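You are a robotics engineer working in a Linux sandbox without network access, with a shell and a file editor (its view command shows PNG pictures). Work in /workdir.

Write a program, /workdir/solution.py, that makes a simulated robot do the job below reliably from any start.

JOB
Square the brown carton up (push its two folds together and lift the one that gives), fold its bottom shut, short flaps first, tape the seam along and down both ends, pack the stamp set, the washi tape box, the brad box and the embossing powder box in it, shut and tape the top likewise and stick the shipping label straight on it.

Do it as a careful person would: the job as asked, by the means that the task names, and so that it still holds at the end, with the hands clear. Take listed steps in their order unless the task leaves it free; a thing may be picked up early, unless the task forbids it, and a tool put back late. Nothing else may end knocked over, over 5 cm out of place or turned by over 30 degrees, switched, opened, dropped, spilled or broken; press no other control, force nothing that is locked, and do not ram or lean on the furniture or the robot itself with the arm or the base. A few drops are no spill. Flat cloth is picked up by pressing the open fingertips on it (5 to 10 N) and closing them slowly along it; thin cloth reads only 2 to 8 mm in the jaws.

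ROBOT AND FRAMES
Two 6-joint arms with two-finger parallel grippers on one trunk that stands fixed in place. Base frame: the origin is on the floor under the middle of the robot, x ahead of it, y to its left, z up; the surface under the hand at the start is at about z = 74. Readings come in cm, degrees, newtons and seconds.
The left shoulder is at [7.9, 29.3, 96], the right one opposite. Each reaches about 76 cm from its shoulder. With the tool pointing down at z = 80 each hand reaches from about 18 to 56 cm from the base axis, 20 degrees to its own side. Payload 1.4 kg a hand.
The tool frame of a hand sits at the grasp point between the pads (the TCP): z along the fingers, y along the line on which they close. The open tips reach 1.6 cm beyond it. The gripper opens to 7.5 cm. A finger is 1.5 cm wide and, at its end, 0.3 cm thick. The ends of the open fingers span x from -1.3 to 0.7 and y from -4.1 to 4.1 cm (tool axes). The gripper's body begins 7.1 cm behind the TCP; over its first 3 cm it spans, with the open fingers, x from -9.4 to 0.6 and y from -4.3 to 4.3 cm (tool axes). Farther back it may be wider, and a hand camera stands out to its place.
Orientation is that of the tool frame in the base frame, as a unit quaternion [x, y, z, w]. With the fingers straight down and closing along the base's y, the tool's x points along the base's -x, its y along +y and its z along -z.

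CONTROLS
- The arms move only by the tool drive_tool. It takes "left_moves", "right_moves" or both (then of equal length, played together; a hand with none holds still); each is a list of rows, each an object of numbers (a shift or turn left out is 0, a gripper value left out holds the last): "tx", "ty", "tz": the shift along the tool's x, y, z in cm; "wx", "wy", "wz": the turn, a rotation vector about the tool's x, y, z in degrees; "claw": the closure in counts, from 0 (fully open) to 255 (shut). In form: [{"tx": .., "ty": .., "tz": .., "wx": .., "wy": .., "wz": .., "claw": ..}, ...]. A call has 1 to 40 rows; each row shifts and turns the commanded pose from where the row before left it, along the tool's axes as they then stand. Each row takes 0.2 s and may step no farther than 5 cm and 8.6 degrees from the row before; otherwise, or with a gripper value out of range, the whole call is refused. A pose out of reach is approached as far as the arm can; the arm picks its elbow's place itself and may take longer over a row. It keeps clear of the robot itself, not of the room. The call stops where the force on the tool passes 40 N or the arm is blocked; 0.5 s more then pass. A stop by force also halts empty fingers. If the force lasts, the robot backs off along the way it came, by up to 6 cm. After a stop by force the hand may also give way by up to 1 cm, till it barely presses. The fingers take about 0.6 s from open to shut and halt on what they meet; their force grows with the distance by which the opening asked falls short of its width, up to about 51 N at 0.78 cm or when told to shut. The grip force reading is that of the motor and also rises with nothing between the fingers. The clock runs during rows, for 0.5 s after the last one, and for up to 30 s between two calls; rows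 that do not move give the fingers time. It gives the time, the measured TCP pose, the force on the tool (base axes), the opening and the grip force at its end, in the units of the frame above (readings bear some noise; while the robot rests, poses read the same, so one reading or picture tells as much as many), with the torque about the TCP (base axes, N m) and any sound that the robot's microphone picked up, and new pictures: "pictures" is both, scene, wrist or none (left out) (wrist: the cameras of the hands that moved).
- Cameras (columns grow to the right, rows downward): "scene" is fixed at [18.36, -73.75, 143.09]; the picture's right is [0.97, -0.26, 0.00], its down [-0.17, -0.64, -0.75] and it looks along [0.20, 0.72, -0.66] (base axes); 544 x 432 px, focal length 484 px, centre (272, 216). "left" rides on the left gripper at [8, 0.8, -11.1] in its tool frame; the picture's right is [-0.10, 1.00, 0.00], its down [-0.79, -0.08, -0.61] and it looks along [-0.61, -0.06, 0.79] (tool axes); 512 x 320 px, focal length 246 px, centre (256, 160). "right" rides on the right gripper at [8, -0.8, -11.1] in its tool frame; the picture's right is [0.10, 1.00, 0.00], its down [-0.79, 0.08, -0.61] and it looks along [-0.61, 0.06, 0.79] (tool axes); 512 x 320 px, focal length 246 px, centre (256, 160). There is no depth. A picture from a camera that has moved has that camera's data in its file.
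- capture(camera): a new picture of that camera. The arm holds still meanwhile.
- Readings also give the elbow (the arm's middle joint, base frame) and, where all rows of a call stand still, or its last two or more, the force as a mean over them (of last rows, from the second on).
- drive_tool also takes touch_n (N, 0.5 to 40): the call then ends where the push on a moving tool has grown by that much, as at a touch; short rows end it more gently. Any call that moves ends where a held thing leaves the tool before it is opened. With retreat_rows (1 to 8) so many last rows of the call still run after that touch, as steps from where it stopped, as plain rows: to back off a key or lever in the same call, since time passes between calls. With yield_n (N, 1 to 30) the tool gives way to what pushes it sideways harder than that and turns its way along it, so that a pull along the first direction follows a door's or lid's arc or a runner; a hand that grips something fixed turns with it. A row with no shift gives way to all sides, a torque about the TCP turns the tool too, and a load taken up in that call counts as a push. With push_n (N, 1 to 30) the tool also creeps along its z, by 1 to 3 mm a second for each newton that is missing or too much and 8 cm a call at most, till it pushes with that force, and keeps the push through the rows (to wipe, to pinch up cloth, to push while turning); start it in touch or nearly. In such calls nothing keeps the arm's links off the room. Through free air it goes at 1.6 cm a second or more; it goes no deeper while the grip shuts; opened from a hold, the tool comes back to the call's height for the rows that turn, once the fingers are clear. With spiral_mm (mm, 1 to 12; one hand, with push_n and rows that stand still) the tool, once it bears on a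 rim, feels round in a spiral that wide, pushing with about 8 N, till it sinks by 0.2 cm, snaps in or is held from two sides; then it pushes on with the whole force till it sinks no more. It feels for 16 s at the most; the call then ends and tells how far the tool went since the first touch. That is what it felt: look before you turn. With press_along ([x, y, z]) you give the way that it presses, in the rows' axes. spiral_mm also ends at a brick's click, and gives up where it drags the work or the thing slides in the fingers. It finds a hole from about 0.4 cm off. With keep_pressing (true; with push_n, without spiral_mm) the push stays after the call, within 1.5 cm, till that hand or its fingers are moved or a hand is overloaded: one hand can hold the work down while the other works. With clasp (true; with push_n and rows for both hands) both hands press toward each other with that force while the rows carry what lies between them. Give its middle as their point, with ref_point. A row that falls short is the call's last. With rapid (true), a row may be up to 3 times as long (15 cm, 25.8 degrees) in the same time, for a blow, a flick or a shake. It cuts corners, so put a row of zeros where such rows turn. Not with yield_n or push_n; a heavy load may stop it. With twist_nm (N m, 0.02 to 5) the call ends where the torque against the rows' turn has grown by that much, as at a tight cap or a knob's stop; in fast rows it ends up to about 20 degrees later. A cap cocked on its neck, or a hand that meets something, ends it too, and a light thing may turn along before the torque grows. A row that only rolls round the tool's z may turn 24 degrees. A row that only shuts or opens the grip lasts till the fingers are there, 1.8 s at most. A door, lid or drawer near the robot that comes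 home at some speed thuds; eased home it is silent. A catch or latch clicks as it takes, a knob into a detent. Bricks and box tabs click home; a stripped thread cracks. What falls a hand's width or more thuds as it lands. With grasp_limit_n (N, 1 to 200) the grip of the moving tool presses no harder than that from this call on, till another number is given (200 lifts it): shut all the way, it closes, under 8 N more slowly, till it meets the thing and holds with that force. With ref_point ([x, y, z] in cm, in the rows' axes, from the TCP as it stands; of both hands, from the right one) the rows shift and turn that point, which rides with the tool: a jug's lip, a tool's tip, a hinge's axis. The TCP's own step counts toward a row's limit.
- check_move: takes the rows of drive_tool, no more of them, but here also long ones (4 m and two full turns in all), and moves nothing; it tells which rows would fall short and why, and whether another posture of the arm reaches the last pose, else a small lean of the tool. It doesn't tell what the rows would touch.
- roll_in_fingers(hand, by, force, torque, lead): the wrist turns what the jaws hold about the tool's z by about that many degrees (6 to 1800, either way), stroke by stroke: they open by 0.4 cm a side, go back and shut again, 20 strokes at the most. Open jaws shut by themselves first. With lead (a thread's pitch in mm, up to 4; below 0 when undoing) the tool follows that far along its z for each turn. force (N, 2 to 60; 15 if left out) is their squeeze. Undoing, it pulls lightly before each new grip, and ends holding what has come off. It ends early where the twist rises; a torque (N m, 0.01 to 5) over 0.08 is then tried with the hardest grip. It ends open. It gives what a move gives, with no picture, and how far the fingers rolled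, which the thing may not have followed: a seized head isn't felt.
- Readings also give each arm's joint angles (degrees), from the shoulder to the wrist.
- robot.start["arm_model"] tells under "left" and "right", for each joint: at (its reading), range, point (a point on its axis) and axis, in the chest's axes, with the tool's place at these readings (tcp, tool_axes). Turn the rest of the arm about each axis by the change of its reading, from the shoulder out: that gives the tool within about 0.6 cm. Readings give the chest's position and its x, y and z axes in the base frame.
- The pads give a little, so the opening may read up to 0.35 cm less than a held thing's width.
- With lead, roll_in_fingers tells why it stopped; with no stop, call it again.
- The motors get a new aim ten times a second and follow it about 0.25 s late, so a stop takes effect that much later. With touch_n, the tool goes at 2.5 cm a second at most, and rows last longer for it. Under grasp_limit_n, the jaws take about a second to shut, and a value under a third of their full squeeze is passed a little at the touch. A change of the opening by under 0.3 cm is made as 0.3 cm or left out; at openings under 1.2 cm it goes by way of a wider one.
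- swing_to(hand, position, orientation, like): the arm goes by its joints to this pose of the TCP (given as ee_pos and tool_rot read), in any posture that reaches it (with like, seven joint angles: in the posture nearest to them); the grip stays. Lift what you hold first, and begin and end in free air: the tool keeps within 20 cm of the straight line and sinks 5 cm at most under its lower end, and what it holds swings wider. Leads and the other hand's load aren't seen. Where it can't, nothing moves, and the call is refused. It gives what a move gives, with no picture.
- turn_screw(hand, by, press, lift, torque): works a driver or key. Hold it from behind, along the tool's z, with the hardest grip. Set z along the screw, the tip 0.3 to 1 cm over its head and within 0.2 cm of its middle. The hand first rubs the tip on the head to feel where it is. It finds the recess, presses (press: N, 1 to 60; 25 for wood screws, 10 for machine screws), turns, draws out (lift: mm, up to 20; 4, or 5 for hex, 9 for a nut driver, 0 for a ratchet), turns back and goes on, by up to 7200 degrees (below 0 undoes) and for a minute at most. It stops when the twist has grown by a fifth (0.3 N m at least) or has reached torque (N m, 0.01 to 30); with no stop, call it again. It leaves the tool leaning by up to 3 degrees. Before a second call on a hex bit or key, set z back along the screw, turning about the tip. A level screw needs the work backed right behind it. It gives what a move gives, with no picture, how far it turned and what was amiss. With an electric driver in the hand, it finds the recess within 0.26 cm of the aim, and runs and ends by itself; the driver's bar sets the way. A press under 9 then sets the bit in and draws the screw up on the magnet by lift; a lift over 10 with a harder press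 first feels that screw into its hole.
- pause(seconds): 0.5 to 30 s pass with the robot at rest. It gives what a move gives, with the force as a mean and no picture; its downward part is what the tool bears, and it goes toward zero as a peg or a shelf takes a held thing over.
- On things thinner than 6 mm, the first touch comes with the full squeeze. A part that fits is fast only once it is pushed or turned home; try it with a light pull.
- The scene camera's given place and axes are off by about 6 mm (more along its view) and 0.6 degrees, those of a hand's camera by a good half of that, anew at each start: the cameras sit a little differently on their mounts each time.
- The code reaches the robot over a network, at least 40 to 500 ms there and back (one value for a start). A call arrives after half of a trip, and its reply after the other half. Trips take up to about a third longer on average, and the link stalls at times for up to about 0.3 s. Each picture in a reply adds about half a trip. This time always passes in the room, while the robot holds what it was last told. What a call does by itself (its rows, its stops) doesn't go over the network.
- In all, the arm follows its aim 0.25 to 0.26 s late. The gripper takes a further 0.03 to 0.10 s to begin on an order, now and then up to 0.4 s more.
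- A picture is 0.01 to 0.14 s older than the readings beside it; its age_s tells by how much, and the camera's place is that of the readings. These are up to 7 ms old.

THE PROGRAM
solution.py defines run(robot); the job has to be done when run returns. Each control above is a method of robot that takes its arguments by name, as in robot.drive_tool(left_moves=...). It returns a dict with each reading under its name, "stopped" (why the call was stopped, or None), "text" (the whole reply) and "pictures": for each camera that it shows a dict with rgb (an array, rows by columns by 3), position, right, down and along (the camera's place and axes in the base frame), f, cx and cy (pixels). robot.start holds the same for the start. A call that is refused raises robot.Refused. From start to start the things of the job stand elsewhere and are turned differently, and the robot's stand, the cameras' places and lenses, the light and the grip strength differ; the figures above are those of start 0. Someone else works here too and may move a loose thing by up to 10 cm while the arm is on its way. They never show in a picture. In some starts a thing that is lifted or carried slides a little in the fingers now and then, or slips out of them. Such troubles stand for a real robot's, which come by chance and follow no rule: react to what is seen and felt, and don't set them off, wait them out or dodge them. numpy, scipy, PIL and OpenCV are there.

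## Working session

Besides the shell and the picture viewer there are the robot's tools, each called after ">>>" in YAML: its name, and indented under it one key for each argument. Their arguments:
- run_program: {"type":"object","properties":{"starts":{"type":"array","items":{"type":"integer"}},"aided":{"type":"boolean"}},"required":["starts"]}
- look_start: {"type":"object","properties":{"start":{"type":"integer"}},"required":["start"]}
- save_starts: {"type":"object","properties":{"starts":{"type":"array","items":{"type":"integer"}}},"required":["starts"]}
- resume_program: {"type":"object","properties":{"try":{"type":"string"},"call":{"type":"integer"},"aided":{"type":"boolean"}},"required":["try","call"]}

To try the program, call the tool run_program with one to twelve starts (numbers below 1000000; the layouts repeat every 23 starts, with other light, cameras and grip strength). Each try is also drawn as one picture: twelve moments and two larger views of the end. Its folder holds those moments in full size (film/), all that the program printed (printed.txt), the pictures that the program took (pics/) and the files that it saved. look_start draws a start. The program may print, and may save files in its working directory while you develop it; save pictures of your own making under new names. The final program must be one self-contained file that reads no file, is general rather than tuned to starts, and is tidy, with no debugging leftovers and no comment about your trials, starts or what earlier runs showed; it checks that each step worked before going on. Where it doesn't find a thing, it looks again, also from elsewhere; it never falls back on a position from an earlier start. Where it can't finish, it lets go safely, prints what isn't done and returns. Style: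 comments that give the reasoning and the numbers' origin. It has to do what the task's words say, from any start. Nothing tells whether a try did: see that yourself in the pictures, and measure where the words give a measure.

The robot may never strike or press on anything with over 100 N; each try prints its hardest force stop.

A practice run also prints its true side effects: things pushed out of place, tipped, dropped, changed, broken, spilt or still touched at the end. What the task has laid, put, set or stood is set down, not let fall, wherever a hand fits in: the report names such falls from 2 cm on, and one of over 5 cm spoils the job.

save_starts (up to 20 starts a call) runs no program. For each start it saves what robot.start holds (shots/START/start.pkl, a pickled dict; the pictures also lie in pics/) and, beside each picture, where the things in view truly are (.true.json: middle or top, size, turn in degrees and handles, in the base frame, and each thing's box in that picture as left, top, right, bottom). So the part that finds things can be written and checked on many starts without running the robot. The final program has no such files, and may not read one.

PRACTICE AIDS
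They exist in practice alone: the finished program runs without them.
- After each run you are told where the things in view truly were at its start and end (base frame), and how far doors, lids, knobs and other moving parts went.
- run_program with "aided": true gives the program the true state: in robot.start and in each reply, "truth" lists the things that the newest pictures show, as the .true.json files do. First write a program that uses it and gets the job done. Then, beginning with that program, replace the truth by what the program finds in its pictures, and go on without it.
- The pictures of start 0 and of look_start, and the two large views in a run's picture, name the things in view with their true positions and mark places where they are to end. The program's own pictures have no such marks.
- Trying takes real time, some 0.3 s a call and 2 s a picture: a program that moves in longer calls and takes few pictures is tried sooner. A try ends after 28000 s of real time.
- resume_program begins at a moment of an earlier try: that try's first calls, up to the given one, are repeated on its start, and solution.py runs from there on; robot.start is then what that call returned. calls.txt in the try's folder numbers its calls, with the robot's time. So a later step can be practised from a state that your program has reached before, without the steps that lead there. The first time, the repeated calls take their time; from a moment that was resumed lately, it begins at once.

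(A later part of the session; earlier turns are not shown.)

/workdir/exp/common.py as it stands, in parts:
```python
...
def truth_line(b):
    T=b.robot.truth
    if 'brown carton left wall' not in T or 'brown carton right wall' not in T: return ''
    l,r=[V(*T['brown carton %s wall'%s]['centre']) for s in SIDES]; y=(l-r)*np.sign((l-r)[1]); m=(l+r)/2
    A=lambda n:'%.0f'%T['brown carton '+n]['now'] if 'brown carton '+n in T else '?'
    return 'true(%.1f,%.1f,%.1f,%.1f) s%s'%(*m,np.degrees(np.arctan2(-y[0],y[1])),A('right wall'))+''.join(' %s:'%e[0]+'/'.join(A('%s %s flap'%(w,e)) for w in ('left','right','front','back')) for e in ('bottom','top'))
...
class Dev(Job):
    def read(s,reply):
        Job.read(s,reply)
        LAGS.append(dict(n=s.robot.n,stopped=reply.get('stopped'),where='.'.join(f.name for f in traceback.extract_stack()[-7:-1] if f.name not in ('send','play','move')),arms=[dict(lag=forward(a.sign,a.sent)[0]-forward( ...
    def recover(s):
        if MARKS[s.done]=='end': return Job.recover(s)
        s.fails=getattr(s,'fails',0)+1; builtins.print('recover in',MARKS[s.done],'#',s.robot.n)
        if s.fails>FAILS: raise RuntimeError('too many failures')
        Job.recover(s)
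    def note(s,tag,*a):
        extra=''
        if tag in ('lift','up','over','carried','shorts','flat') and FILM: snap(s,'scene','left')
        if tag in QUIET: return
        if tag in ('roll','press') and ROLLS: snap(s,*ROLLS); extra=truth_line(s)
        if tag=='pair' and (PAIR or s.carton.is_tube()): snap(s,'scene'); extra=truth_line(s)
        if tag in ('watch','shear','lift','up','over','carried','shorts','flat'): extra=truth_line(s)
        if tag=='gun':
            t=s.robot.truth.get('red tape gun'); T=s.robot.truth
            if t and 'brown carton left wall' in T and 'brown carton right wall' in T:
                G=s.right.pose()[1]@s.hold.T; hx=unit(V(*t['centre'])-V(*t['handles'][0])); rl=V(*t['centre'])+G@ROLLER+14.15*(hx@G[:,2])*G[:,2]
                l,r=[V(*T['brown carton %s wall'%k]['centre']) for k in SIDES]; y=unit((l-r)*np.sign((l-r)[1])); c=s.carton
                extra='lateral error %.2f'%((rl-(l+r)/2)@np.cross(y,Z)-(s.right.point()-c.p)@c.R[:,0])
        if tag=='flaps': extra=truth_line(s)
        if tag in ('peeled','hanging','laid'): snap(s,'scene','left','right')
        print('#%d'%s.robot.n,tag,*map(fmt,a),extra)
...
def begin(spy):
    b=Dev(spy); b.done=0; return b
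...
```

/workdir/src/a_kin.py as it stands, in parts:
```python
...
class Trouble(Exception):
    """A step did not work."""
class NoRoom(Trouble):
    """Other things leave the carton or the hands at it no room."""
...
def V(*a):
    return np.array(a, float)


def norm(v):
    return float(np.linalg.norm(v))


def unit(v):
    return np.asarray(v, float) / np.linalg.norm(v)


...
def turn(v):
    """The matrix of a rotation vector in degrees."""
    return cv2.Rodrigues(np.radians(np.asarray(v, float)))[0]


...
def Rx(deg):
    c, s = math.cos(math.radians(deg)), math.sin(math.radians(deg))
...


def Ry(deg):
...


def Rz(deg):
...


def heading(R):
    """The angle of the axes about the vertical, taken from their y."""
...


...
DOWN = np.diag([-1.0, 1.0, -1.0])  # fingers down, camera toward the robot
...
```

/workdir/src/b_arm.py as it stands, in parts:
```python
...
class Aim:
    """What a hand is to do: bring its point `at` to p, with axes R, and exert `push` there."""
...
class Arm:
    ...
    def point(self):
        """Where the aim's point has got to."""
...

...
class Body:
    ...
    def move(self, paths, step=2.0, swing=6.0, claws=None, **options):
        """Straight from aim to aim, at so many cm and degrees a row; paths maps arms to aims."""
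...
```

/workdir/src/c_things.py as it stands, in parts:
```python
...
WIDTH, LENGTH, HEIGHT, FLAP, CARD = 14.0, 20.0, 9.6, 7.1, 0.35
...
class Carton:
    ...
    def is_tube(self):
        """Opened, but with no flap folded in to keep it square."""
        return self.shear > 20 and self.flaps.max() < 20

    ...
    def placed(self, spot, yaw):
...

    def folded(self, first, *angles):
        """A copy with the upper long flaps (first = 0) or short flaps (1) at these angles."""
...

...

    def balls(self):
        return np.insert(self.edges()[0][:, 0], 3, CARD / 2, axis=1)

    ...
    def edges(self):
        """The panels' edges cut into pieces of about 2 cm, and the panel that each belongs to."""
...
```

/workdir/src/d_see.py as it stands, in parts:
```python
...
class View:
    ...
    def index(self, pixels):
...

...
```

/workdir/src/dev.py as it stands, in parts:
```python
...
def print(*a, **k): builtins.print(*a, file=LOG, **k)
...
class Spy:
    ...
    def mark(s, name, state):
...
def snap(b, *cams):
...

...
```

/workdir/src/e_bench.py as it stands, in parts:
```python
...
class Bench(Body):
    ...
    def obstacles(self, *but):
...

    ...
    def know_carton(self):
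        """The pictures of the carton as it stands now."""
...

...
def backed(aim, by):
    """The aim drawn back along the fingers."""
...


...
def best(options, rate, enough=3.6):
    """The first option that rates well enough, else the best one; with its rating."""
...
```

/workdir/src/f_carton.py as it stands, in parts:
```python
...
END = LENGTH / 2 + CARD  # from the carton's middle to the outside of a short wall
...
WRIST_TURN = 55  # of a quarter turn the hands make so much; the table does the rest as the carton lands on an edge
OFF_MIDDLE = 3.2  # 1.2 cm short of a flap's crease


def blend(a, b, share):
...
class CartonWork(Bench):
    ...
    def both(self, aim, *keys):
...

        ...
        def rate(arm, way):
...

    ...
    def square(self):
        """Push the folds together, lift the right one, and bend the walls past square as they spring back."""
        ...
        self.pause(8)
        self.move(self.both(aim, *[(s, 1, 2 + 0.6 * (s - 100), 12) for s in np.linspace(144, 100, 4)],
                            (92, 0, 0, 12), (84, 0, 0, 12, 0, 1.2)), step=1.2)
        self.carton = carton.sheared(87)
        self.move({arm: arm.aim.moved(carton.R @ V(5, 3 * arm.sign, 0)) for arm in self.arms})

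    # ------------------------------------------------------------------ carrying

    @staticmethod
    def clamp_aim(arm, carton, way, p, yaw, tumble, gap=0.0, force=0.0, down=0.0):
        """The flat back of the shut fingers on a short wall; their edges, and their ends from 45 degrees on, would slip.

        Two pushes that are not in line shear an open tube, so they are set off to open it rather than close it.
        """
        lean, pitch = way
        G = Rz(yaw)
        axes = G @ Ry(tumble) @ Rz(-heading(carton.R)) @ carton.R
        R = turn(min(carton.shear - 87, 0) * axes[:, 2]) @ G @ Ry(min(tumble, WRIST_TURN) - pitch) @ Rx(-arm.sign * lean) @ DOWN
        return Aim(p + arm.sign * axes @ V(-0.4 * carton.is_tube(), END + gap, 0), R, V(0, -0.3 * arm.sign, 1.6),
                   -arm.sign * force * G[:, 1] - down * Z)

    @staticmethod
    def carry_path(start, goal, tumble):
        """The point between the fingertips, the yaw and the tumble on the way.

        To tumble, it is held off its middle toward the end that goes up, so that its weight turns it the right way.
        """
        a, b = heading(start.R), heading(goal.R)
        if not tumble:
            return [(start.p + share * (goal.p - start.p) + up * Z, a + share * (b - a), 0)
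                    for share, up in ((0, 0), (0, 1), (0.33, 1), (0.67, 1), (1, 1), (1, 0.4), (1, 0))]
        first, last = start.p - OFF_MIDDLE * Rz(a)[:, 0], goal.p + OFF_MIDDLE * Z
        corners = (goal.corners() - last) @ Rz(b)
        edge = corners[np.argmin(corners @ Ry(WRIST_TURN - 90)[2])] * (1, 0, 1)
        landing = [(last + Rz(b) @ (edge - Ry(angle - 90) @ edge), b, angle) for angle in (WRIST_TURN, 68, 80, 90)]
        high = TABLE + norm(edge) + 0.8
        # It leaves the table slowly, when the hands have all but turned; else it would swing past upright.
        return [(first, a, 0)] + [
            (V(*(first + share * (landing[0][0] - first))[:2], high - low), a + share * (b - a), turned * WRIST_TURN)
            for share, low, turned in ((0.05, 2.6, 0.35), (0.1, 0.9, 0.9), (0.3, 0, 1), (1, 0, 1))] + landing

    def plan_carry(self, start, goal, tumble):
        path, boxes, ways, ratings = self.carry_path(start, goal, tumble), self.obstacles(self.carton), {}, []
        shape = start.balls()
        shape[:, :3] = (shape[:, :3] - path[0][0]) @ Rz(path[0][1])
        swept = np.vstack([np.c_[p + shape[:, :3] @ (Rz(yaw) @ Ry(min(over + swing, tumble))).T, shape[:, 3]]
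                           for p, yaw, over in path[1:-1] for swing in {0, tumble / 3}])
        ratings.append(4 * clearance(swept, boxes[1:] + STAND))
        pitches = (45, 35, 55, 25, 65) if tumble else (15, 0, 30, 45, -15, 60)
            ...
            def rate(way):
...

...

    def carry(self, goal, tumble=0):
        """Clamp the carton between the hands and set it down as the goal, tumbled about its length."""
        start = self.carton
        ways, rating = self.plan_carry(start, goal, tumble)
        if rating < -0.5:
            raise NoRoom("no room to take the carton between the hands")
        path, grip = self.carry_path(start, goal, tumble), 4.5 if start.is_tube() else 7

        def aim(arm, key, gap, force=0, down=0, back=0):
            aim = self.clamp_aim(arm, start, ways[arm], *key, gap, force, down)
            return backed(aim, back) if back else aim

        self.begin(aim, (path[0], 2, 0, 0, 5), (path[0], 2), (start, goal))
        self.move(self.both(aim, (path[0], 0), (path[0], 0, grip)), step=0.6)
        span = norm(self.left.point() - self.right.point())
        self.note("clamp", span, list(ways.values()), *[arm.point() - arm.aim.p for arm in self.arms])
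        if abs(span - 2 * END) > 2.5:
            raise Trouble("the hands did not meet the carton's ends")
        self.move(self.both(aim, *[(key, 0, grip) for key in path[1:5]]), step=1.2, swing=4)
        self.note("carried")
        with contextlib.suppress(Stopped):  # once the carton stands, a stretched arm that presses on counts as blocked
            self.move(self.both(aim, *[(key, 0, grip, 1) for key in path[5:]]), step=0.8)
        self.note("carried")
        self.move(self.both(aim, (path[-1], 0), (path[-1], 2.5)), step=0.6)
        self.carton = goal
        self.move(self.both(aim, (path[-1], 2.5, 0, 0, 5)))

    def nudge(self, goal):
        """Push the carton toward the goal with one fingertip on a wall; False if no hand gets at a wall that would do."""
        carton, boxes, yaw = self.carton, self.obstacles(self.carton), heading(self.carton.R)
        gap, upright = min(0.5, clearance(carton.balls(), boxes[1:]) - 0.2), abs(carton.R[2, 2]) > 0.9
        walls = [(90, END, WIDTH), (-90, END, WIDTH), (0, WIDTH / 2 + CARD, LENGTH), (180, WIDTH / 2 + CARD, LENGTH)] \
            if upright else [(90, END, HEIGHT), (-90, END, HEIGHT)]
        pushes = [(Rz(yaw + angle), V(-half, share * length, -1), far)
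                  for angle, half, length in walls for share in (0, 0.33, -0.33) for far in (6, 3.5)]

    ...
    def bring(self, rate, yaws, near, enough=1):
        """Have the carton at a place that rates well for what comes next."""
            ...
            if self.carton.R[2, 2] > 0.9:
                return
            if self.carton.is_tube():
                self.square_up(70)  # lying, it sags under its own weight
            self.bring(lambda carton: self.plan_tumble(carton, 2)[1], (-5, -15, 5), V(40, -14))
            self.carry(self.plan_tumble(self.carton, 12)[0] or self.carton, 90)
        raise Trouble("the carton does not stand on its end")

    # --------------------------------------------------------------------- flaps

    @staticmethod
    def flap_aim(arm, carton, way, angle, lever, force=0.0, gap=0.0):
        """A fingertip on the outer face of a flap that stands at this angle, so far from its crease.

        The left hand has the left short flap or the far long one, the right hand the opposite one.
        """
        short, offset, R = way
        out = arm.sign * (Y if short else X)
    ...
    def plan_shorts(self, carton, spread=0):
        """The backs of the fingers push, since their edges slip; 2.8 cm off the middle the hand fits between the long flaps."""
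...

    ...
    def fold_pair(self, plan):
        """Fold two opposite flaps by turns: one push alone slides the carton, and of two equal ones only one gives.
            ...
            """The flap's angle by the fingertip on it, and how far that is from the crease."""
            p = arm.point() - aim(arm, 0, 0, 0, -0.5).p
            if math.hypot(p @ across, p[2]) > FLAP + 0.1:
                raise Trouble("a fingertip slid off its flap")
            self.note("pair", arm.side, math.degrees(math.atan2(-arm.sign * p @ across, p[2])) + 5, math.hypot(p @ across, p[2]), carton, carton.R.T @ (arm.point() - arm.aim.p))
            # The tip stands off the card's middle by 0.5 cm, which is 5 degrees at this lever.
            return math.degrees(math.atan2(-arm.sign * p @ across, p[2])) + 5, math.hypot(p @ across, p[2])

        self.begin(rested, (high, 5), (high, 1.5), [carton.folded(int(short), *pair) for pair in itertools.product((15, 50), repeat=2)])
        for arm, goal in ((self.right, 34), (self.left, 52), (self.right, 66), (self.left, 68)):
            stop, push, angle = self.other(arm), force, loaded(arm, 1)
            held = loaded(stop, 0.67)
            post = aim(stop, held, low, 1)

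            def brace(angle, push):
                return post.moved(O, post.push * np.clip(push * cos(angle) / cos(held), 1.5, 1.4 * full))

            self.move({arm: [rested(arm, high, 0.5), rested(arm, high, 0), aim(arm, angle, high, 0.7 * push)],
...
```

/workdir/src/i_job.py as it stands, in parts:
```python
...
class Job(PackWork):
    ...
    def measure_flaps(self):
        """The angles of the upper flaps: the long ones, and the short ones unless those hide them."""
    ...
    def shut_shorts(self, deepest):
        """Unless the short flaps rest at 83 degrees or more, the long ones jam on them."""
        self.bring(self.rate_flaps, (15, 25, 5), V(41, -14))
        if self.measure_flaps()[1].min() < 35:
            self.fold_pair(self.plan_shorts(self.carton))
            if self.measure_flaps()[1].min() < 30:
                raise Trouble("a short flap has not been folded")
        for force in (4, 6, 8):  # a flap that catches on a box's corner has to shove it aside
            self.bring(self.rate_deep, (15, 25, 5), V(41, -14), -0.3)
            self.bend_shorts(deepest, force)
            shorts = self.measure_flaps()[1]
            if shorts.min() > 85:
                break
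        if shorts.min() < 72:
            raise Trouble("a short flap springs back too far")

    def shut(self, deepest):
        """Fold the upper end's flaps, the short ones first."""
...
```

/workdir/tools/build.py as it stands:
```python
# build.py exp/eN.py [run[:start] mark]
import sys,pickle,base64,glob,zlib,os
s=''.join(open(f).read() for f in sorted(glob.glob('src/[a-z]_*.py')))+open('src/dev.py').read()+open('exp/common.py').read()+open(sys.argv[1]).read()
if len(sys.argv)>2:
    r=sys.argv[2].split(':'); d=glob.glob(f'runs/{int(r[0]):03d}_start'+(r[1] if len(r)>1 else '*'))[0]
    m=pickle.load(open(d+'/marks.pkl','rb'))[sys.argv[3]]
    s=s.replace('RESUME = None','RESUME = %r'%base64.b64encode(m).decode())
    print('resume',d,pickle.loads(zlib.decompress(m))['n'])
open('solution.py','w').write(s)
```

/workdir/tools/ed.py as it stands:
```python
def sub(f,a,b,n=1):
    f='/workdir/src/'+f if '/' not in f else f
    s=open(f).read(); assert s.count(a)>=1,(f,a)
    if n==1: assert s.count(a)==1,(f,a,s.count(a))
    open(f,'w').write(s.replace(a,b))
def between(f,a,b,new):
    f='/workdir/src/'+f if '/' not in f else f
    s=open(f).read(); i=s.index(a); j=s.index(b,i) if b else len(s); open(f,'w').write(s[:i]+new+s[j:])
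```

```bash
cd /workdir && sed -n '/^def match_shear/,/^def [a-z_]*(.*flap/p' src/d_see.py | head -40; grep -n "def backed" -A4 src/*.py; grep -n "^def best" -A14 src/*.py
cat > /tmp/e9.py <<'EOF'
exec(open('tools/ed.py').read())
sub('src/c_things.py','''    def balls(self):
        return np.insert(self.edges()''','''    def skewed(self, shear):
        """A standing copy with another angle between its walls, of which the short ones keep their direction."""
        other = self.placed(self.p, heading(self.R) + self.shear - shear)
        other.shear = shear
        return other

    def balls(self):
        return np.insert(self.edges()''')
sub('src/f_carton.py','''    # --------------------------------------------------------------------- flaps
''','''    @staticmethod
    def truing_aim(arm, carton, way, shear, gap=0.0, force=0.0, back=0.0):
        """The back of the fingers on a short wall, 2.5 cm toward its sharp corner; farther out it would slip."""
        (lean, pitch), G = way, Rz(heading(carton.R) + carton.shear - 90)
        tip = arm.sign * (carton.skewed(shear).R[:, 1] * LENGTH / 2 + G @ V(-2.5, CARD + gap, 0))
        return backed(Aim(carton.p + tip, G @ Ry(-pitch) @ Rx(-arm.sign * lean) @ DOWN,
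                          V(0, -0.3 * arm.sign, 1.6), -force * unit(tip)), back)

    def plan_truing(self, carton):
        keys = (carton.shear, 2, 0, 5), (carton.shear, 2), (PAST_SQUARE, 0, 5), (92, 2.5, 0, 5)
        found = {arm: best(itertools.product((36, 30), (15, 0, 30, 45, -15)), lambda way: self.rate(
            arm, [self.truing_aim(arm, carton, way, *key) for key in keys], self.obstacles(self.carton)), 2.6) for arm in self.arms}
        return {arm: way for arm, (way, _) in found.items()}, min(rating for _, rating in found.values())

    def true_up(self):
        """Squeeze a standing tube out of line, so that it opens past square and springs back to square."""
        carton, ways = self.carton, self.plan_truing(self.carton)[0]

        def aim(arm, *key):
            return self.truing_aim(arm, carton, ways[arm], *key)

        self.begin(aim, (carton.shear, 2, 0, 5), (carton.shear, 2), [carton, carton.skewed(91)])
        self.move(self.both(aim, (carton.shear,), (carton.shear, 0, 5)), step=0.6)
        self.note("true", list(ways.values()), *[arm.point() - arm.aim.p for arm in self.arms])
        self.move(self.both(aim, *[(shear, 0, 5) for shear in np.linspace(carton.shear, PAST_SQUARE, 5)]), step=0.5)
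        self.note("true", *[arm.point() - arm.aim.p for arm in self.arms])
        self.move(self.both(aim, (96, 0, 3), (92,), (92, 2.5)), step=0.6)
        self.note("true", *[arm.point() - arm.aim.p for arm in self.arms])
        self.carton = carton.skewed(91)
        self.move(self.both(aim, (92, 2.5, 0, 5)))

    # --------------------------------------------------------------------- flaps
''')
sub('src/f_carton.py','''OFF_MIDDLE = 3.2  # 1.2 cm short of a flap's crease
''','''OFF_MIDDLE = 3.2  # 1.2 cm short of a flap's crease
PAST_SQUARE = 104
''')
sub('exp/common.py',"""        if tag=='pair' and (PAIR""","""        if tag=='true': snap(s,'scene'); extra=truth_line(s)
        if tag=='pair' and (PAIR""")
EOF
python /tmp/e9.py
cat > exp/t1.py <<'EOF'
QUIET=()
def main(b):
    for a in b.arms: a.__dict__.setdefault('release',None)
    try: b.shut(155)
    except Trouble as e: print('TROUBLE',e)
    b.recover()
    for k in range(2):
        b.bring(lambda c:b.plan_truing(c)[1],(15,5,-5),V(41,-14),0)
        b.true_up(); b.know_carton()
        if b.carton.shear>85: break
    b.robot.mark('up',b)
    b.shut(155)
EOF
python tools/build.py exp/t1.py 131:55 up
```

```text
def match_shear(fit, views):
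    """Open or close the walls of a tube step by step, while it lies better on the edges for it."""
    for step in (8, -8, 3, -3):
        while fit[0].is_tube():
            other = match_carton(fit[0].sheared(fit[0].shear + step), views, 1.8, 3)
            if other[1] <= fit[1]:
                break
            fit = other
    return fit


def flap_angle(carton, views, k):
    """The angle at which flap k of the upper end lies best on the pictures' edges; unseen, it stays as it is."""
    other, before, scores = carton.moved(carton.p, carton.R), carton.flaps[0, k], []
    angles = np.arange(-45, 109 if k % 2 else 70, 3)
    for other.flaps[0, k] in angles:
        scores.append(sum(view.along(view.ridges(4), pieces)[0].sum()
                          for view, pieces in zip(views, carton_pieces(other, views, [4 + k]))))
    return angles[np.argmax(np.convolve(np.pad(scores, 1, "edge"), (1, 2, 1), "valid") - np.abs(angles - before) / 8)]
src/e_bench.py:401:def backed(aim, by):
src/e_bench.py-402-    """The aim drawn back along the fingers."""
src/e_bench.py-403-    return aim.moved(-by * aim.R[:, 2])
src/e_bench.py-404-
src/e_bench.py-405-
src/e_bench.py:413:def best(options, rate, enough=3.6):
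src/e_bench.py-414-    """The first option that rates well enough, else the best one; with its rating."""
src/e_bench.py-415-    found = (None, -math.inf)
src/e_bench.py-416-    for option in options:
src/e_bench.py-417-        rating = rate(option)
src/e_bench.py-418-        if rating > found[1]:
src/e_bench.py-419-            found = (option, rating)
src/e_bench.py-420-        if rating >= enough:
src/e_bench.py-421-            break
src/e_bench.py-422-    return found
resume runs/131_start55 141
```

```bash
cd /workdir && python - <<'EOF'
exec(open('tools/ed.py').read())
sub('src/f_carton.py','''        return backed(Aim(carton.p + tip, G @ Ry(-pitch) @ Rx(-arm.sign * lean) @ DOWN,
                          V(0, -0.3 * arm.sign, 1.6), -force * unit(tip)), back)
''','''        R = G @ Ry(-pitch) @ Rx(-arm.sign * lean) @ DOWN
        return Aim(carton.p + tip - back * R[:, 2], R, V(0, -0.3 * arm.sign, 1.6), -force * unit(tip))
''')
EOF
python tools/build.py exp/t1.py 131:55 up
```

```text
resume runs/131_start55 141
```

>>> resume_program:
  try: "131_start55"
  call: 141
  aided: true

```text
start 55: the program ran to its end; ended at 630 s after 222 calls; force stops 0; side effects: tape gun was pushed out of place; picture: runs/132_start55/film.png
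truly, at the start (base frame, cm): brown carton middle [52.9, -17.0, 74.2], turned -89.0 degrees; stamp set middle [37.0, -3.0, 75.5], turned 129.0 degrees; brown carton inside top [48.7, -17.1, 81.3], turned -89.0 degrees; washi tape box middle [41.7, 8.1, 75.9], turned 13.0 degrees; brad box middle [51.3, 1.0, 75.2], turned -9.0 degrees; embossing powder box middle [53.3, 9.1, 75.7], turned -30.0 degrees; shipping label middle [66.5, 7.7, 81.5], turned -89.0 degrees; brown carton front bottom flap middle [44.6, -17.2, 74.2], turned to 0.0 degrees (shut 90.0, open 0.0); brown carton left bottom flap middle [44.9, -14.2, 74.8], turned to 0.0 degrees (shut 90.0, open 0.0); brown carton back bottom flap middle [44.9, -31.2, 75.1], turned to 0.0 degrees (shut 90.0, open 0.0); brown carton left wall middle [52.9, -14.0, 74.8], turned to 2.0 degrees (shut 90.0, open 0.0); brown carton back wall middle [53.3, -31.0, 75.1], turned to 178.0 degrees (shut 90.0, open 0.0); brown carton left top flap middle [60.8, -13.8, 74.8], turned to 0.0 degrees (shut 90.0, open 0.0); brown carton front top flap middle [61.3, -16.8, 74.2], turned to 0.0 degrees (shut 90.0, open 0.0); brown carton back top flap middle [61.7, -30.8, 75.1], turned to 0.0 degrees (shut 90.0, open 0.0); red tape gun middle [52.4, -51.9, 76.9], turned 10.0 degrees
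truly, at the end (base frame, cm): brown carton middle [35.7, -19.6, 85.9], turned -69.0 degrees; stamp set middle [37.0, -3.0, 75.5], turned 129.0 degrees; brown carton inside top [42.4, -17.0, 90.1], turned -69.0 degrees; washi tape box middle [41.7, 8.1, 75.9], turned 13.0 degrees; brad box middle [51.3, 1.0, 75.2], turned -9.0 degrees; embossing powder box middle [53.3, 9.1, 75.7], turned -30.0 degrees; shipping label middle [66.5, 7.7, 81.5], turned -89.0 degrees; brown carton front bottom flap middle [38.4, -18.6, 92.9], turned to 52.8 degrees (shut 90.0, open 0.0); brown carton back bottom flap middle [46.7, -16.0, 92.9], turned to 53.0 degrees (shut 90.0, open 0.0); brown carton left bottom flap middle [39.9, -11.2, 90.0], turned to 95.4 degrees (shut 90.0, open 0.0); brown carton right bottom flap middle [45.1, -23.5, 89.8], turned to 98.2 degrees (shut 90.0, open 0.0); brown carton left wall middle [38.8, -7.8, 85.9], turned to 87.2 degrees (shut 90.0, open 0.0); brown carton back wall middle [49.3, -15.0, 85.9], turned to 92.8 degrees (shut 90.0, open 0.0); brown carton front top flap middle [35.7, -19.6, 77.5], turned to 0.1 degrees (shut 90.0, open 0.0); brown carton left top flap middle [38.8, -7.8, 77.9], turned to 0.0 degrees (shut 90.0, open 0.0); brown carton right top flap middle [46.2, -26.8, 77.9], turned to -0.0 degrees (shut 90.0, open 0.0)
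truly, parts that move: brown carton front bottom flap turns from 90 (shut) to 0 (open) degrees: 0 at the start, -4.9 to 90.5 on the way, 52.8 at the end; brown carton left bottom flap turns from 90 (shut) to 0 (open) degrees: 0 at the start, 0 to 157.1 on the way, 95.4 at the end; brown carton back bottom flap turns from 90 (shut) to 0 (open) degrees: 0 at the start, -2.9 to 90.6 on the way, 53 at the end; brown carton left wall turns from 90 (shut) to 0 (open) degrees: 2 at the start, 2 to 135 on the way, 87.2 at the end; brown carton back wall turns from 90 (shut) to 0 (open) degrees: 178 at the start, 45 to 178 on the way, 92.8 at the end; brown carton left top flap turns from 90 (shut) to 0 (open) degrees: 0 at the start, 0 to 0 on the way, 0 at the end; brown carton front top flap turns from 90 (shut) to 0 (open) degrees: 0 at the start, -0.4 to 1.1 on the way, 0.1 at the end; brown carton back top flap turns from 90 (shut) to 0 (open) degrees: 0 at the start, -0.1 to 4.8 on the way, 1.5 at the end
recover in shut1 # 184
```

```bash
cd /workdir && awk '/TROUBLE/,/flat/' runs/132_start55/log.txt | sed 's/ t:.*//' | cut -c1-170 | head -50
```

```text
TROUBLE the flaps jam
#193 watch C(36.7,-20.6,10.5 s79) 0.26 [0.0 0.0 0.0 0.0] true(37.4,-20.6,85.9,11.4) s78 b:13/16/-2/-1
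#198 check C(36.7,-20.6,11.3 s79) 0.33 1.0 
#201 true ((36 15) (36 15)) [0.7 -0.3 0.6] [-0.9 0.5 -0.2] true(37.4,-20.6,86.2,8.5) s107 b:13/16/-2/-1
#203 true [0.6 0.1 0.2] [-0.3 0.2 -0.3] true(37.6,-20.4,85.9,-14.2) s107 b:13/16/-3/-2
#205 true [-0.1 0.1 -0.3] [-0.2 0.0 -0.0] true(37.6,-20.8,85.9,-3.9) s98 b:13/16/-1/-2
#211 watch C(36.8,-20.7,-4.2 s99) 0.34 [0.0 0.0 0.0 0.0] true(37.6,-20.8,85.9,-3.9) s98 b:13/16/-1/-2
MARK up 211 t 383.6
#211 flaps [-6.0 12.0 0.0 15.0] true(37.6,-20.8,85.9,-3.9) s98 b:13/16/-1/-2
#211 bring -36.3 C(42.0,-18.0,15.0 s99) 3.5 
#216 check C(36.8,-20.6,-4.4 s99) 0.34 1.0 
#221 clamp 20.7 ((38 15) (38 15)) [0.1 -0.0 0.3] [-0.3 0.0 -0.1] 
#222 carried true(42.8,-17.8,86.7,16.0) s87 b:13/16/-1/-2
#223 carried true(42.9,-17.9,85.9,16.3) s88 b:13/16/-1/-2
#230 watch C(41.9,-18.0,16.5 s88) 0.31 [0.0 0.0 0.0 0.0] true(42.9,-17.9,85.9,16.2) s88 b:13/16/-1/-2
#230 flaps [-3.0 12.0 0.0 15.0] true(42.9,-17.9,85.9,16.2) s88 b:13/16/-1/-2
#230 ways ([-39.9 -9.6 -3.5] [12.0 -10.0 1.0]) -2.8 3.4 
#235 check C(42.1,-17.6,16.3 s88) 0.37 1.0 
#239 pair right 25.9 4.7 C(41.9,-18.0,16.5 s88) [-0.1 -0.5 -0.2] true(42.9,-18.0,85.9,16.5) s88 b:18/29/-1/-2
#241 pair right 31.6 4.7 C(41.9,-18.0,16.5 s88) [-0.1 -0.6 -0.1] true(42.9,-18.0,85.9,16.5) s88 b:18/34/-1/-2
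#243 pair right 34.3 4.7 C(41.9,-18.0,16.5 s88) [-0.0 -0.9 0.1] true(42.9,-18.0,85.9,16.5) s88 b:18/37/-1/-2
#246 pair left 21.5 4.9 C(41.9,-18.0,16.5 s88) [0.3 0.4 -0.1] true(42.9,-18.1,85.9,16.6) s87 b:25/25/-1/-1
#248 pair left 27.4 4.9 C(41.9,-18.0,16.5 s88) [0.4 0.4 0.2] true(42.9,-18.1,85.9,16.6) s87 b:30/26/-1/-1
#250 pair left 32.2 4.9 C(41.9,-18.0,16.5 s88) [0.3 0.4 0.2] true(42.9,-18.1,85.9,16.6) s87 b:36/26/-1/-1
#252 pair left 38.0 4.9 C(41.9,-18.0,16.5 s88) [0.3 0.4 0.3] true(42.9,-18.1,85.9,16.6) s87 b:41/26/-1/-1
#254 pair left 44.4 4.8 C(41.9,-18.0,16.5 s88) [0.2 0.3 0.2] true(42.9,-18.1,85.9,16.6) s87 b:47/26/-1/-1
#256 pair left 48.7 4.7 C(41.9,-18.0,16.5 s88) [0.3 0.3 0.4] true(42.9,-18.1,85.9,16.6) s87 b:52/26/-1/-1
#258 pair left 57.0 4.7 C(41.9,-18.0,16.5 s88) [0.3 0.2 0.2] true(42.9,-18.1,85.9,16.6) s87 b:60/26/-1/-1
#261 pair right 28.4 4.5 C(41.9,-18.0,16.5 s88) [0.2 -1.0 -0.2] true(43.1,-18.1,85.9,17.1) s86 b:46/32/-1/-1
#263 pair right 31.1 4.5 C(41.9,-18.0,16.5 s88) [0.2 -1.0 -0.2] true(43.1,-18.1,85.9,17.1) s86 b:48/35/-1/-1
#265 pair right 35.5 4.5 C(41.9,-18.1,16.5 s88) [0.2 -1.2 -0.4] true(43.1,-18.1,85.9,17.1) s86 b:50/37/-1/-1
#267 pair right 39.7 4.6 C(42.0,-18.2,16.5 s88) [0.2 -1.2 -0.3] true(43.1,-18.1,85.9,17.1) s86 b:52/40/-1/-1
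#269 pair right 46.0 4.5 C(42.0,-18.2,16.5 s88) [0.2 -1.2 -0.5] true(43.0,-18.1,85.9,16.8) s86 b:52/48/-1/-1
#271 pair right 51.1 4.5 C(42.0,-18.2,16.5 s88) [0.2 -1.3 -0.3] true(43.0,-18.1,85.9,16.8) s86 b:52/54/-1/-1
#273 pair right 55.0 4.4 C(42.0,-18.1,16.5 s88) [0.2 -1.5 -0.2] true(43.0,-18.1,85.9,16.8) s86 b:52/58/-1/-2
#275 pair right 60.6 4.4 C(42.0,-18.1,16.5 s88) [0.2 -1.6 -0.3] true(43.0,-18.1,85.9,16.9) s86 b:52/63/-1/-2
#277 pair right 67.5 4.4 C(41.9,-18.1,16.5 s88) [0.2 -1.6 -0.2] true(43.0,-18.1,85.9,17.1) s87 b:53/70/-1/-2
#280 pair left 55.5 5.3 C(41.9,-18.1,16.5 s88) [-0.0 0.1 0.5] true(43.0,-18.2,85.9,17.5) s87 b:57/58/-1/-2
#282 pair left 61.2 5.3 C(41.9,-18.1,16.5 s88) [0.0 -0.3 0.7] true(43.1,-18.2,85.9,17.2) s87 b:63/61/-1/-2
#284 pair left 64.0 5.3 C(41.9,-18.0,16.5 s88) [0.0 -0.3 0.9] true(43.1,-18.2,85.9,17.2) s87 b:65/61/-1/-2
#286 pair left 67.0 5.2 C(41.9,-18.1,16.5 s88) [0.0 -0.4 0.9] true(43.1,-18.2,85.9,17.2) s87 b:69/61/-2/-2
#288 pair left 70.9 5.2 C(41.9,-18.1,16.5 s88) [0.1 -0.4 0.8] true(43.1,-18.1,85.9,17.1) s87 b:74/61/-2/-1
#292 flat true(43.0,-17.9,85.9,17.5) s87 b:99/92/-2/-2
```

```bash
cd /workdir && cat > /tmp/e10.py <<'EOF'
exec(open('tools/ed.py').read())
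f='src/f_carton.py'
s=open(f).read()
a=s.index('    @staticmethod\n    def truing_aim'); b=s.index('    # --------------------------------------------------------------------- flaps')
open(f,'w').write(s[:a]+s[b:])
sub(f,'PAST_SQUARE = 104\n','')
sub(f,'''    def clamp_aim(arm, carton, way, p, yaw, tumble, gap=0.0, force=0.0, down=0.0):
        """The flat back of the shut fingers on a short wall; their edges, and their ends from 45 degrees on, would slip.

        Two pushes that are not in line shear an open tube, so they are set off to open it rather than close it.
        """''','''    def clamp_aim(arm, carton, way, p, yaw, tumble, gap=0.0, force=0.0, down=0.0, twist=0.0):
        """The flat back of the shut fingers on a short wall; their edges, and their ends from 45 degrees on, would slip.

        Two pushes that are not in line shear an open tube, so they are set off to open it rather than close it.
        Its short walls also follow the fingers' backs, so a twist of both hands opens it by as much.
        """''')
sub(f,'''        R = turn(min(carton.shear - 87, 0) * axes[:, 2]) @ G @ Ry(min(tumble, WRIST_TURN) - pitch) @ Rx(-arm.sign * lean) @ DOWN
        return Aim(p + arm.sign * axes @ V(-0.4 * carton.is_tube(), END + gap, 0), R, V(0, -0.3 * arm.sign, 1.6),
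                   -arm.sign * force * G[:, 1] - down * Z)
''','''        R = turn((min(carton.shear - 87, 0) + twist) * axes[:, 2]) @ G @ Ry(min(tumble, WRIST_TURN) - pitch)
        return Aim(p + arm.sign * axes @ V(-0.4 * carton.is_tube() - twist / 40, END + gap, 0),
                   R @ Rx(-arm.sign * lean) @ DOWN, V(0, -0.3 * arm.sign, 1.6), -arm.sign * force * G[:, 1] - down * Z)
''')
between(f,'    def carry(self, goal, tumble=0):','    def nudge(self, goal):','''    def carry(self, goal, tumble=0, past=2):
        """Clamp the carton between the hands and set it down as the goal, tumbled about its length.

        A tube that ends upright is opened so far past square on the way, since it tends to close again.
        """
        start = self.carton
        ways, rating = self.plan_carry(start, goal, tumble)
        if rating < -0.5:
            raise NoRoom("no room to take the carton between the hands")
        path, grip = self.carry_path(start, goal, tumble), 4.5 if start.is_tube() else 7
        trued = start.is_tube() and goal.R[2, 2] > 0.9
        twist = trued * (past - min(start.shear - 87, 0))

        def aim(arm, k, gap, force=0, down=0, back=0):
            share = path[k][2] / 90 if tumble else min(k, 3) / 3
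            aim = self.clamp_aim(arm, start, ways[arm], *path[k], gap, force, down, share * twist)
            return backed(aim, back) if back else aim

        last = len(path) - 1
        self.begin(aim, (0, 2, 0, 0, 5), (0, 2), (start, goal))
        self.move(self.both(aim, (0, 0), (0, 0, grip)), step=0.6)
        span = norm(self.left.point() - self.right.point())
        self.note("clamp", span, list(ways.values()), *[arm.point() - arm.aim.p for arm in self.arms])
        if abs(span - 2 * END) > 2.5:
            raise Trouble("the hands did not meet the carton's ends")
        self.move(self.both(aim, *[(k, 0, grip) for k in range(1, 5)]), step=1.2, swing=4)
        self.note("carried")
        with contextlib.suppress(Stopped):  # once the carton stands, a stretched arm that presses on counts as blocked
            self.move(self.both(aim, *[(k, 0, grip, 1) for k in range(5, last + 1)]), step=0.8)
        self.note("carried")
        self.move(self.both(aim, (last, 0), (last, 2.5)), step=0.6)
        self.carton = goal
        if trued:
            goal.shear = 90
        self.move(self.both(aim, (last, 2.5, 0, 0, 5)))

''')
sub(f,'''        self.begin(rested, (high, 5), (high, 1.5), [carton.folded(int(short), *pair) for pair in itertools.product((15, 50), repeat=2)])
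''','''        outcomes = [carton.folded(int(short), *pair) for pair in itertools.product((15, 50), repeat=2)]
        self.begin(rested, (high, 5), (high, 1.5), outcomes + [outcomes[0].skewed(74)] * int(carton.is_tube()))
''')
sub('src/c_things.py','''        """Opened, but with no flap folded in to keep it square."""
        return self.shear > 20 and self.flaps.max() < 20''','''        """Opened, but with no pair of short flaps folded in to keep it square."""
        return self.shear > 20 and self.flaps[:, 1::2].min(axis=1).max() < 35''')
sub('src/i_job.py','''        if self.measure_flaps()[1].min() < 35:
            self.fold_pair(self.plan_shorts(self.carton))
''','''        if self.measure_flaps()[1].min() < 35:
            for past in (4, 7, 10):  # from 9 degrees off square on, a fingertip slides along its flap and the tube gives way
                if self.carton.is_tube() and self.carton.shear < 86.5:
                    with contextlib.suppress(NoRoom):
                        self.carry(self.carton.skewed(self.carton.shear), past=past)
                    self.bring(self.rate_flaps, (15, 25, 5), V(41, -14))
            self.fold_pair(self.plan_shorts(self.carton))
''')
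sub('exp/common.py',"""        if tag=='true': snap(s,'scene'); extra=truth_line(s)
""","")
EOF
python /tmp/e10.py; cat tools/ed.py; grep -n "is_tube" src/*.py
cat > exp/t1.py <<'EOF'
QUIET=()
def main(b):
    b.carton.shear=87
    try: b.shut(155)
    except Trouble as e: print('TROUBLE',e); b.recover(); b.robot.mark('up',b); b.shut(155)
EOF
python tools/build.py exp/t1.py 131:55 up
```

```text
def sub(f,a,b,n=1):
    f='/workdir/src/'+f if '/' not in f else f
    s=open(f).read(); assert s.count(a)>=1,(f,a)
    if n==1: assert s.count(a)==1,(f,a,s.count(a))
    open(f,'w').write(s.replace(a,b))
def between(f,a,b,new):
    f='/workdir/src/'+f if '/' not in f else f
    s=open(f).read(); i=s.index(a); j=s.index(b,i) if b else len(s); open(f,'w').write(s[:i]+new+s[j:])
src/c_things.py:81:    def is_tube(self):
src/d_see.py:287:        while fit[0].is_tube():
src/f_carton.py:191:        return Aim(p + arm.sign * axes @ V(-0.4 * carton.is_tube() - twist / 40, END + gap, 0),
src/f_carton.py:245:        path, grip = self.carry_path(start, goal, tumble), 4.5 if start.is_tube() else 7
src/f_carton.py:246:        trued = start.is_tube() and goal.R[2, 2] > 0.9
src/f_carton.py:352:            if self.carton.is_tube():
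src/f_carton.py:435:        self.begin(rested, (high, 5), (high, 1.5), outcomes + [outcomes[0].skewed(74)] * int(carton.is_tube()))
src/i_job.py:27:                if self.carton.is_tube() and self.carton.shear < 86.5:
resume runs/131_start55 141
```

>>> resume_program:
  try: "131_start55"
  call: 141
  aided: true

```text
start 55: the program ran to its end; ended at 513 s after 163 calls; force stops 0; side effects: tape gun was pushed out of place; order box left bottom is still touched; order box right bottom is still touched; picture: runs/133_start55/film.png
truly, at the start (base frame, cm): brown carton middle [52.9, -17.0, 74.2], turned -89.0 degrees; stamp set middle [37.0, -3.0, 75.5], turned 129.0 degrees; brown carton inside top [48.7, -17.1, 81.3], turned -89.0 degrees; washi tape box middle [41.7, 8.1, 75.9], turned 13.0 degrees; brad box middle [51.3, 1.0, 75.2], turned -9.0 degrees; embossing powder box middle [53.3, 9.1, 75.7], turned -30.0 degrees; shipping label middle [66.5, 7.7, 81.5], turned -89.0 degrees; brown carton front bottom flap middle [44.6, -17.2, 74.2], turned to 0.0 degrees (shut 90.0, open 0.0); brown carton left bottom flap middle [44.9, -14.2, 74.8], turned to 0.0 degrees (shut 90.0, open 0.0); brown carton back bottom flap middle [44.9, -31.2, 75.1], turned to 0.0 degrees (shut 90.0, open 0.0); brown carton left wall middle [52.9, -14.0, 74.8], turned to 2.0 degrees (shut 90.0, open 0.0); brown carton back wall middle [53.3, -31.0, 75.1], turned to 178.0 degrees (shut 90.0, open 0.0); brown carton left top flap middle [60.8, -13.8, 74.8], turned to 0.0 degrees (shut 90.0, open 0.0); brown carton front top flap middle [61.3, -16.8, 74.2], turned to 0.0 degrees (shut 90.0, open 0.0); brown carton back top flap middle [61.7, -30.8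, 75.1], turned to 0.0 degrees (shut 90.0, open 0.0); red tape gun middle [52.4, -51.9, 76.9], turned 10.0 degrees
truly, at the end (base frame, cm): brown carton middle [34.6, -23.1, 85.9], turned -62.0 degrees; stamp set middle [37.0, -3.0, 75.5], turned 129.0 degrees; washi tape box middle [41.7, 8.1, 75.9], turned 13.0 degrees; brad box middle [51.3, 1.0, 75.2], turned -9.0 degrees; embossing powder box middle [53.3, 9.1, 75.7], turned -30.0 degrees; shipping label middle [66.5, 7.7, 81.5], turned -89.0 degrees; brown carton left bottom flap middle [37.4, -13.5, 92.7], turned to 47.5 degrees (shut 90.0, open 0.0); brown carton right bottom flap middle [44.6, -26.2, 91.9], turned to 64.4 degrees (shut 90.0, open 0.0); brown carton front bottom flap middle [34.5, -23.1, 94.3], turned to -1.5 degrees (shut 90.0, open 0.0); brown carton left wall middle [36.3, -11.1, 85.9], turned to 85.9 degrees (shut 90.0, open 0.0); brown carton right wall middle [45.9, -29.1, 85.9], turned to 85.9 degrees (shut 90.0, open 0.0); brown carton back bottom flap middle [47.8, -17.1, 94.3], turned to -2.7 degrees (shut 90.0, open 0.0); brown carton back wall middle [47.7, -17.2, 85.9], turned to 94.1 degrees (shut 90.0, open 0.0); brown carton left top flap middle [36.3, -11.1, 77.9], turned to 0.0 degrees (shut 90.0, open 0.0); brown carton front top flap middle [34.6, -23.0, 77.5], turned to 0.6 degrees (shut 90.0, open 0.0); brown carton back top flap middle [47.6, -17.2, 77.5], turned to 0.6 degrees (shut 90.0, open 0.0)
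truly, parts that move: brown carton front bottom flap turns from 90 (shut) to 0 (open) degrees: 0 at the start, -5.3 to 0 on the way, -1.5 at the end; brown carton left bottom flap turns from 90 (shut) to 0 (open) degrees: 0 at the start, 0 to 59.5 on the way, 47.5 at the end; brown carton back bottom flap turns from 90 (shut) to 0 (open) degrees: 0 at the start, -5.1 to 0 on the way, -2.7 at the end; brown carton left wall turns from 90 (shut) to 0 (open) degrees: 2 at the start, 2 to 90.1 on the way, 85.9 at the end; brown carton back wall turns from 90 (shut) to 0 (open) degrees: 178 at the start, 89.9 to 178 on the way, 94.1 at the end; brown carton left top flap turns from 90 (shut) to 0 (open) degrees: 0 at the start, 0 to 0 on the way, 0 at the end; brown carton front top flap turns from 90 (shut) to 0 (open) degrees: 0 at the start, 0 to 0.6 on the way, 0.6 at the end; brown carton back top flap turns from 90 (shut) to 0 (open) degrees: 0 at the start, 0 to 0.6 on the way, 0.6 at the end
recover in shut1 # 185
FAILED 4 e 1878, in fold_pair
    raise Trouble("the flaps jam")
<run_path>.Trouble: the flaps jam
```

```bash
cd /workdir && cat runs/133_start55/log.txt | sed 's/ t:.*//' | cut -c1-170 | head -90 | tail -72
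```

```text
#175 pair left 17.7 4.5 C(36.9,-20.2,4.1 s87) [0.2 1.2 -0.5] true(37.0,-20.4,85.9,15.4) s73 b:18/23/-3/-4
#177 pair left 18.8 4.5 C(36.9,-20.2,4.1 s87) [0.1 1.3 -0.7] true(37.0,-20.5,85.9,15.7) s73 b:18/23/-3/-4
#179 pair left 20.1 4.5 C(36.9,-20.2,4.1 s87) [0.0 1.4 -1.0] true(37.0,-20.5,85.9,15.7) s72 b:18/23/-3/-5
#181 pair left 21.1 4.5 C(36.9,-20.2,4.1 s87) [0.0 1.6 -1.2] true(36.9,-20.6,85.9,15.9) s72 b:19/23/-4/-5
#183 pair left 22.6 4.5 C(36.9,-20.2,4.1 s87) [-0.1 1.6 -1.2] true(36.9,-20.6,85.9,15.9) s72 b:20/23/-4/-5
#185 pair left 25.5 4.5 C(36.9,-20.3,4.1 s87) [-0.1 1.5 -1.2] true(36.9,-20.6,85.9,15.9) s71 b:23/23/-5/-5
TROUBLE the flaps jam
MARK up 189 t 334.3
#194 watch C(35.7,-20.6,18.0 s74) 0.37 [-6.0 15.0 3.0 15.0] true(36.6,-20.6,85.9,18.5) s73 b:9/17/-2/-3
#194 flaps [-6.0 9.0 3.0 18.0] true(36.6,-20.6,85.9,18.5) s73 b:9/17/-2/-3
#194 flaps [-6.0 9.0 3.0 18.0] true(36.6,-20.6,85.9,18.5) s73 b:9/17/-2/-3
#199 check C(35.8,-20.9,17.7 s74) 0.24 0.98 
#201 clamp 20.8 ((38 15) (38 15)) [0.0 0.2 0.2] [-0.3 -0.0 -0.1] 
#202 carried true(37.3,-20.4,86.3,29.7) s76 b:9/16/-1/-2
#203 carried true(37.4,-20.2,85.9,30.7) s76 b:9/16/-1/-2
#210 watch C(36.5,-20.3,30.7 s74) 0.38 [-6.0 9.0 3.0 18.0] true(37.4,-20.2,85.9,30.7) s76 b:9/16/-1/-2
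#210 bring -0.76 C(40.0,-20.0,15.0 s74) 3.0 
#215 check C(36.7,-20.2,29.7 s74) 0.26 1.0 
#218 clamp 21.1 ((38 15) (38 15)) [0.1 0.3 0.0] [0.0 -0.2 -0.4] 
#219 carried true(41.3,-19.9,86.5,22.8) s82 b:9/16/-1/-2
#220 carried true(41.2,-19.8,85.9,22.3) s82 b:9/16/-1/-2
#227 watch C(40.4,-20.0,22.1 s82) 0.28 [0.0 0.0 0.0 0.0] true(41.2,-19.8,85.9,22.3) s82 b:9/16/-1/-2
#232 check C(40.6,-19.5,22.4 s82) 0.25 0.97 
#235 clamp 20.9 ((38 15) (38 30)) [0.0 0.2 0.2] [-0.1 -0.0 -0.3] 
#236 carried true(41.0,-19.9,86.8,26.7) s89 b:9/16/-1/-2
#237 carried true(41.2,-20.0,86.1,26.6) s90 b:9/16/-1/-2
#244 watch C(40.3,-20.1,26.0 s90) 0.35 [0.0 0.0 0.0 0.0] true(41.2,-20.1,85.9,26.6) s90 b:9/16/-1/-1
#244 ways ([-39.9 -9.6 -3.5] [12.0 -10.0 1.0]) -2.8 2.5 
#249 check C(40.3,-20.0,26.9 s90) 0.28 1.0 
#253 pair right 10.7 5.1 C(40.3,-20.1,26.0 s90) [-0.2 0.7 -0.1] true(41.2,-20.2,85.9,26.8) s90 b:9/17/-1/-1
#255 pair right 21.6 5.0 C(40.3,-20.1,26.0 s90) [-0.1 -0.0 -0.0] true(41.2,-20.1,85.9,26.8) s89 b:11/27/-1/-1
#257 pair right 28.6 4.9 C(40.3,-20.1,26.0 s90) [-0.1 -0.4 0.1] true(41.2,-20.1,85.9,26.8) s89 b:11/33/-1/-1
#259 pair right 31.9 4.9 C(40.3,-20.1,26.0 s90) [-0.1 -0.6 0.4] true(41.2,-20.1,85.9,26.8) s89 b:11/36/-1/-1
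#261 pair right 35.7 4.9 C(40.3,-20.1,26.0 s90) [-0.1 -0.5 0.3] true(41.2,-20.1,85.9,26.8) s89 b:12/40/-1/-1
#264 pair left 3.5 5.2 C(40.3,-20.1,26.0 s90) [0.2 -0.0 0.1] true(41.0,-19.7,85.9,26.6) s86 b:13/22/-1/-1
#266 pair left 11.7 5.1 C(40.3,-20.1,26.0 s90) [0.3 0.3 -0.0] true(41.0,-19.7,85.9,26.6) s86 b:21/23/-1/-1
#268 pair left 13.0 4.4 C(40.3,-20.1,26.0 s90) [0.2 0.9 -0.5] true(41.1,-19.9,85.9,26.8) s85 b:23/24/-1/-1
#270 pair left 15.7 4.4 C(40.3,-20.1,26.0 s90) [0.2 1.0 -0.8] true(41.1,-19.9,85.9,26.8) s85 b:26/24/-1/-1
#272 pair left 18.5 4.4 C(40.3,-20.0,26.0 s90) [0.1 1.3 -1.1] true(41.0,-19.9,85.9,27.1) s84 b:28/25/-1/-1
#274 pair left 23.3 4.4 C(40.3,-20.0,26.0 s90) [0.1 1.4 -1.4] true(41.0,-19.9,85.9,27.2) s84 b:32/27/-1/-1
#276 pair left 30.8 4.3 C(40.3,-20.0,26.0 s90) [0.0 1.3 -1.5] true(41.0,-19.9,85.9,27.2) s84 b:40/28/-1/-1
#278 pair left 39.2 4.3 C(40.3,-20.0,26.0 s90) [-0.0 1.4 -1.3] true(41.0,-19.9,85.9,27.2) s84 b:47/28/-2/-1
#280 pair left 45.6 4.2 C(40.3,-20.0,26.0 s90) [-0.0 1.6 -1.0] true(41.0,-19.9,85.9,27.2) s84 b:54/28/-3/-1
#282 pair left 52.2 4.1 C(40.3,-20.0,26.0 s90) [-0.0 1.8 -0.8] true(41.1,-19.9,85.9,26.9) s85 b:60/28/-4/-1
#285 pair right 30.2 4.7 C(40.3,-20.0,26.0 s90) [0.2 -0.9 0.0] true(41.2,-20.3,85.9,28.1) s84 b:43/34/-2/-1
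#287 pair right 33.5 4.7 C(40.3,-20.0,26.0 s90) [0.2 -0.7 0.1] true(41.2,-20.3,85.9,28.1) s84 b:43/37/-2/-1
#289 pair right 36.9 4.7 C(40.3,-20.0,26.0 s90) [0.2 -0.8 0.1] true(41.2,-20.3,85.9,28.1) s84 b:43/41/-2/-2
#291 pair right 39.1 4.7 C(40.3,-20.1,26.0 s90) [0.2 -0.9 0.1] true(41.2,-20.3,85.9,28.1) s84 b:43/43/-2/-2
#293 pair right 43.7 4.7 C(40.3,-20.2,26.0 s90) [0.2 -0.9 0.0] true(41.2,-20.3,85.9,28.1) s84 b:46/47/-2/-2
#295 pair right 47.1 4.6 C(40.3,-20.2,26.0 s90) [0.3 -0.9 0.1] true(41.2,-20.2,85.9,28.2) s84 b:46/50/-2/-3
#297 pair right 52.9 4.6 C(40.3,-20.2,26.0 s90) [0.2 -0.7 0.0] true(41.2,-20.2,85.9,28.1) s85 b:46/56/-2/-4
#299 pair right 56.1 4.5 C(40.3,-20.1,26.0 s90) [0.2 -0.9 0.2] true(41.2,-20.2,85.9,28.1) s85 b:47/60/-2/-4
#301 pair right 60.6 4.5 C(40.3,-20.1,26.0 s90) [0.2 -0.9 0.2] true(41.1,-20.1,85.9,28.1) s86 b:47/64/-2/-3
 occurred:

Traceback (most recent call last):
  File "solution.py", line 2872, in run
    main(b)
    ~~~~^^^
  File "solution.py", line 2932, in main
    except Trouble as e: print('TROUBLE',e); b.recover(); b.robot.mark('up',b); b.shut(155)
                                                                                ~~~~~~^^^^^
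  File "solution.py", line 2728, in shut
    self.shut_shorts(deepest)
    ~~~~~~~~~~~~~~~~^^^^^^^^^
  File "solution.py", line 2710, in shut_shorts
    self.fold_pair(self.plan_shorts(self.carton))
    ~~~~~~~~~~~~~~^^^^^^^^^^^^^^^^^^^^^^^^^^^^^^^
  File "solution.py", line 1878, in fold_pair
    raise Trouble("the flaps jam")
<run_path>.Trouble: the flaps jam
```

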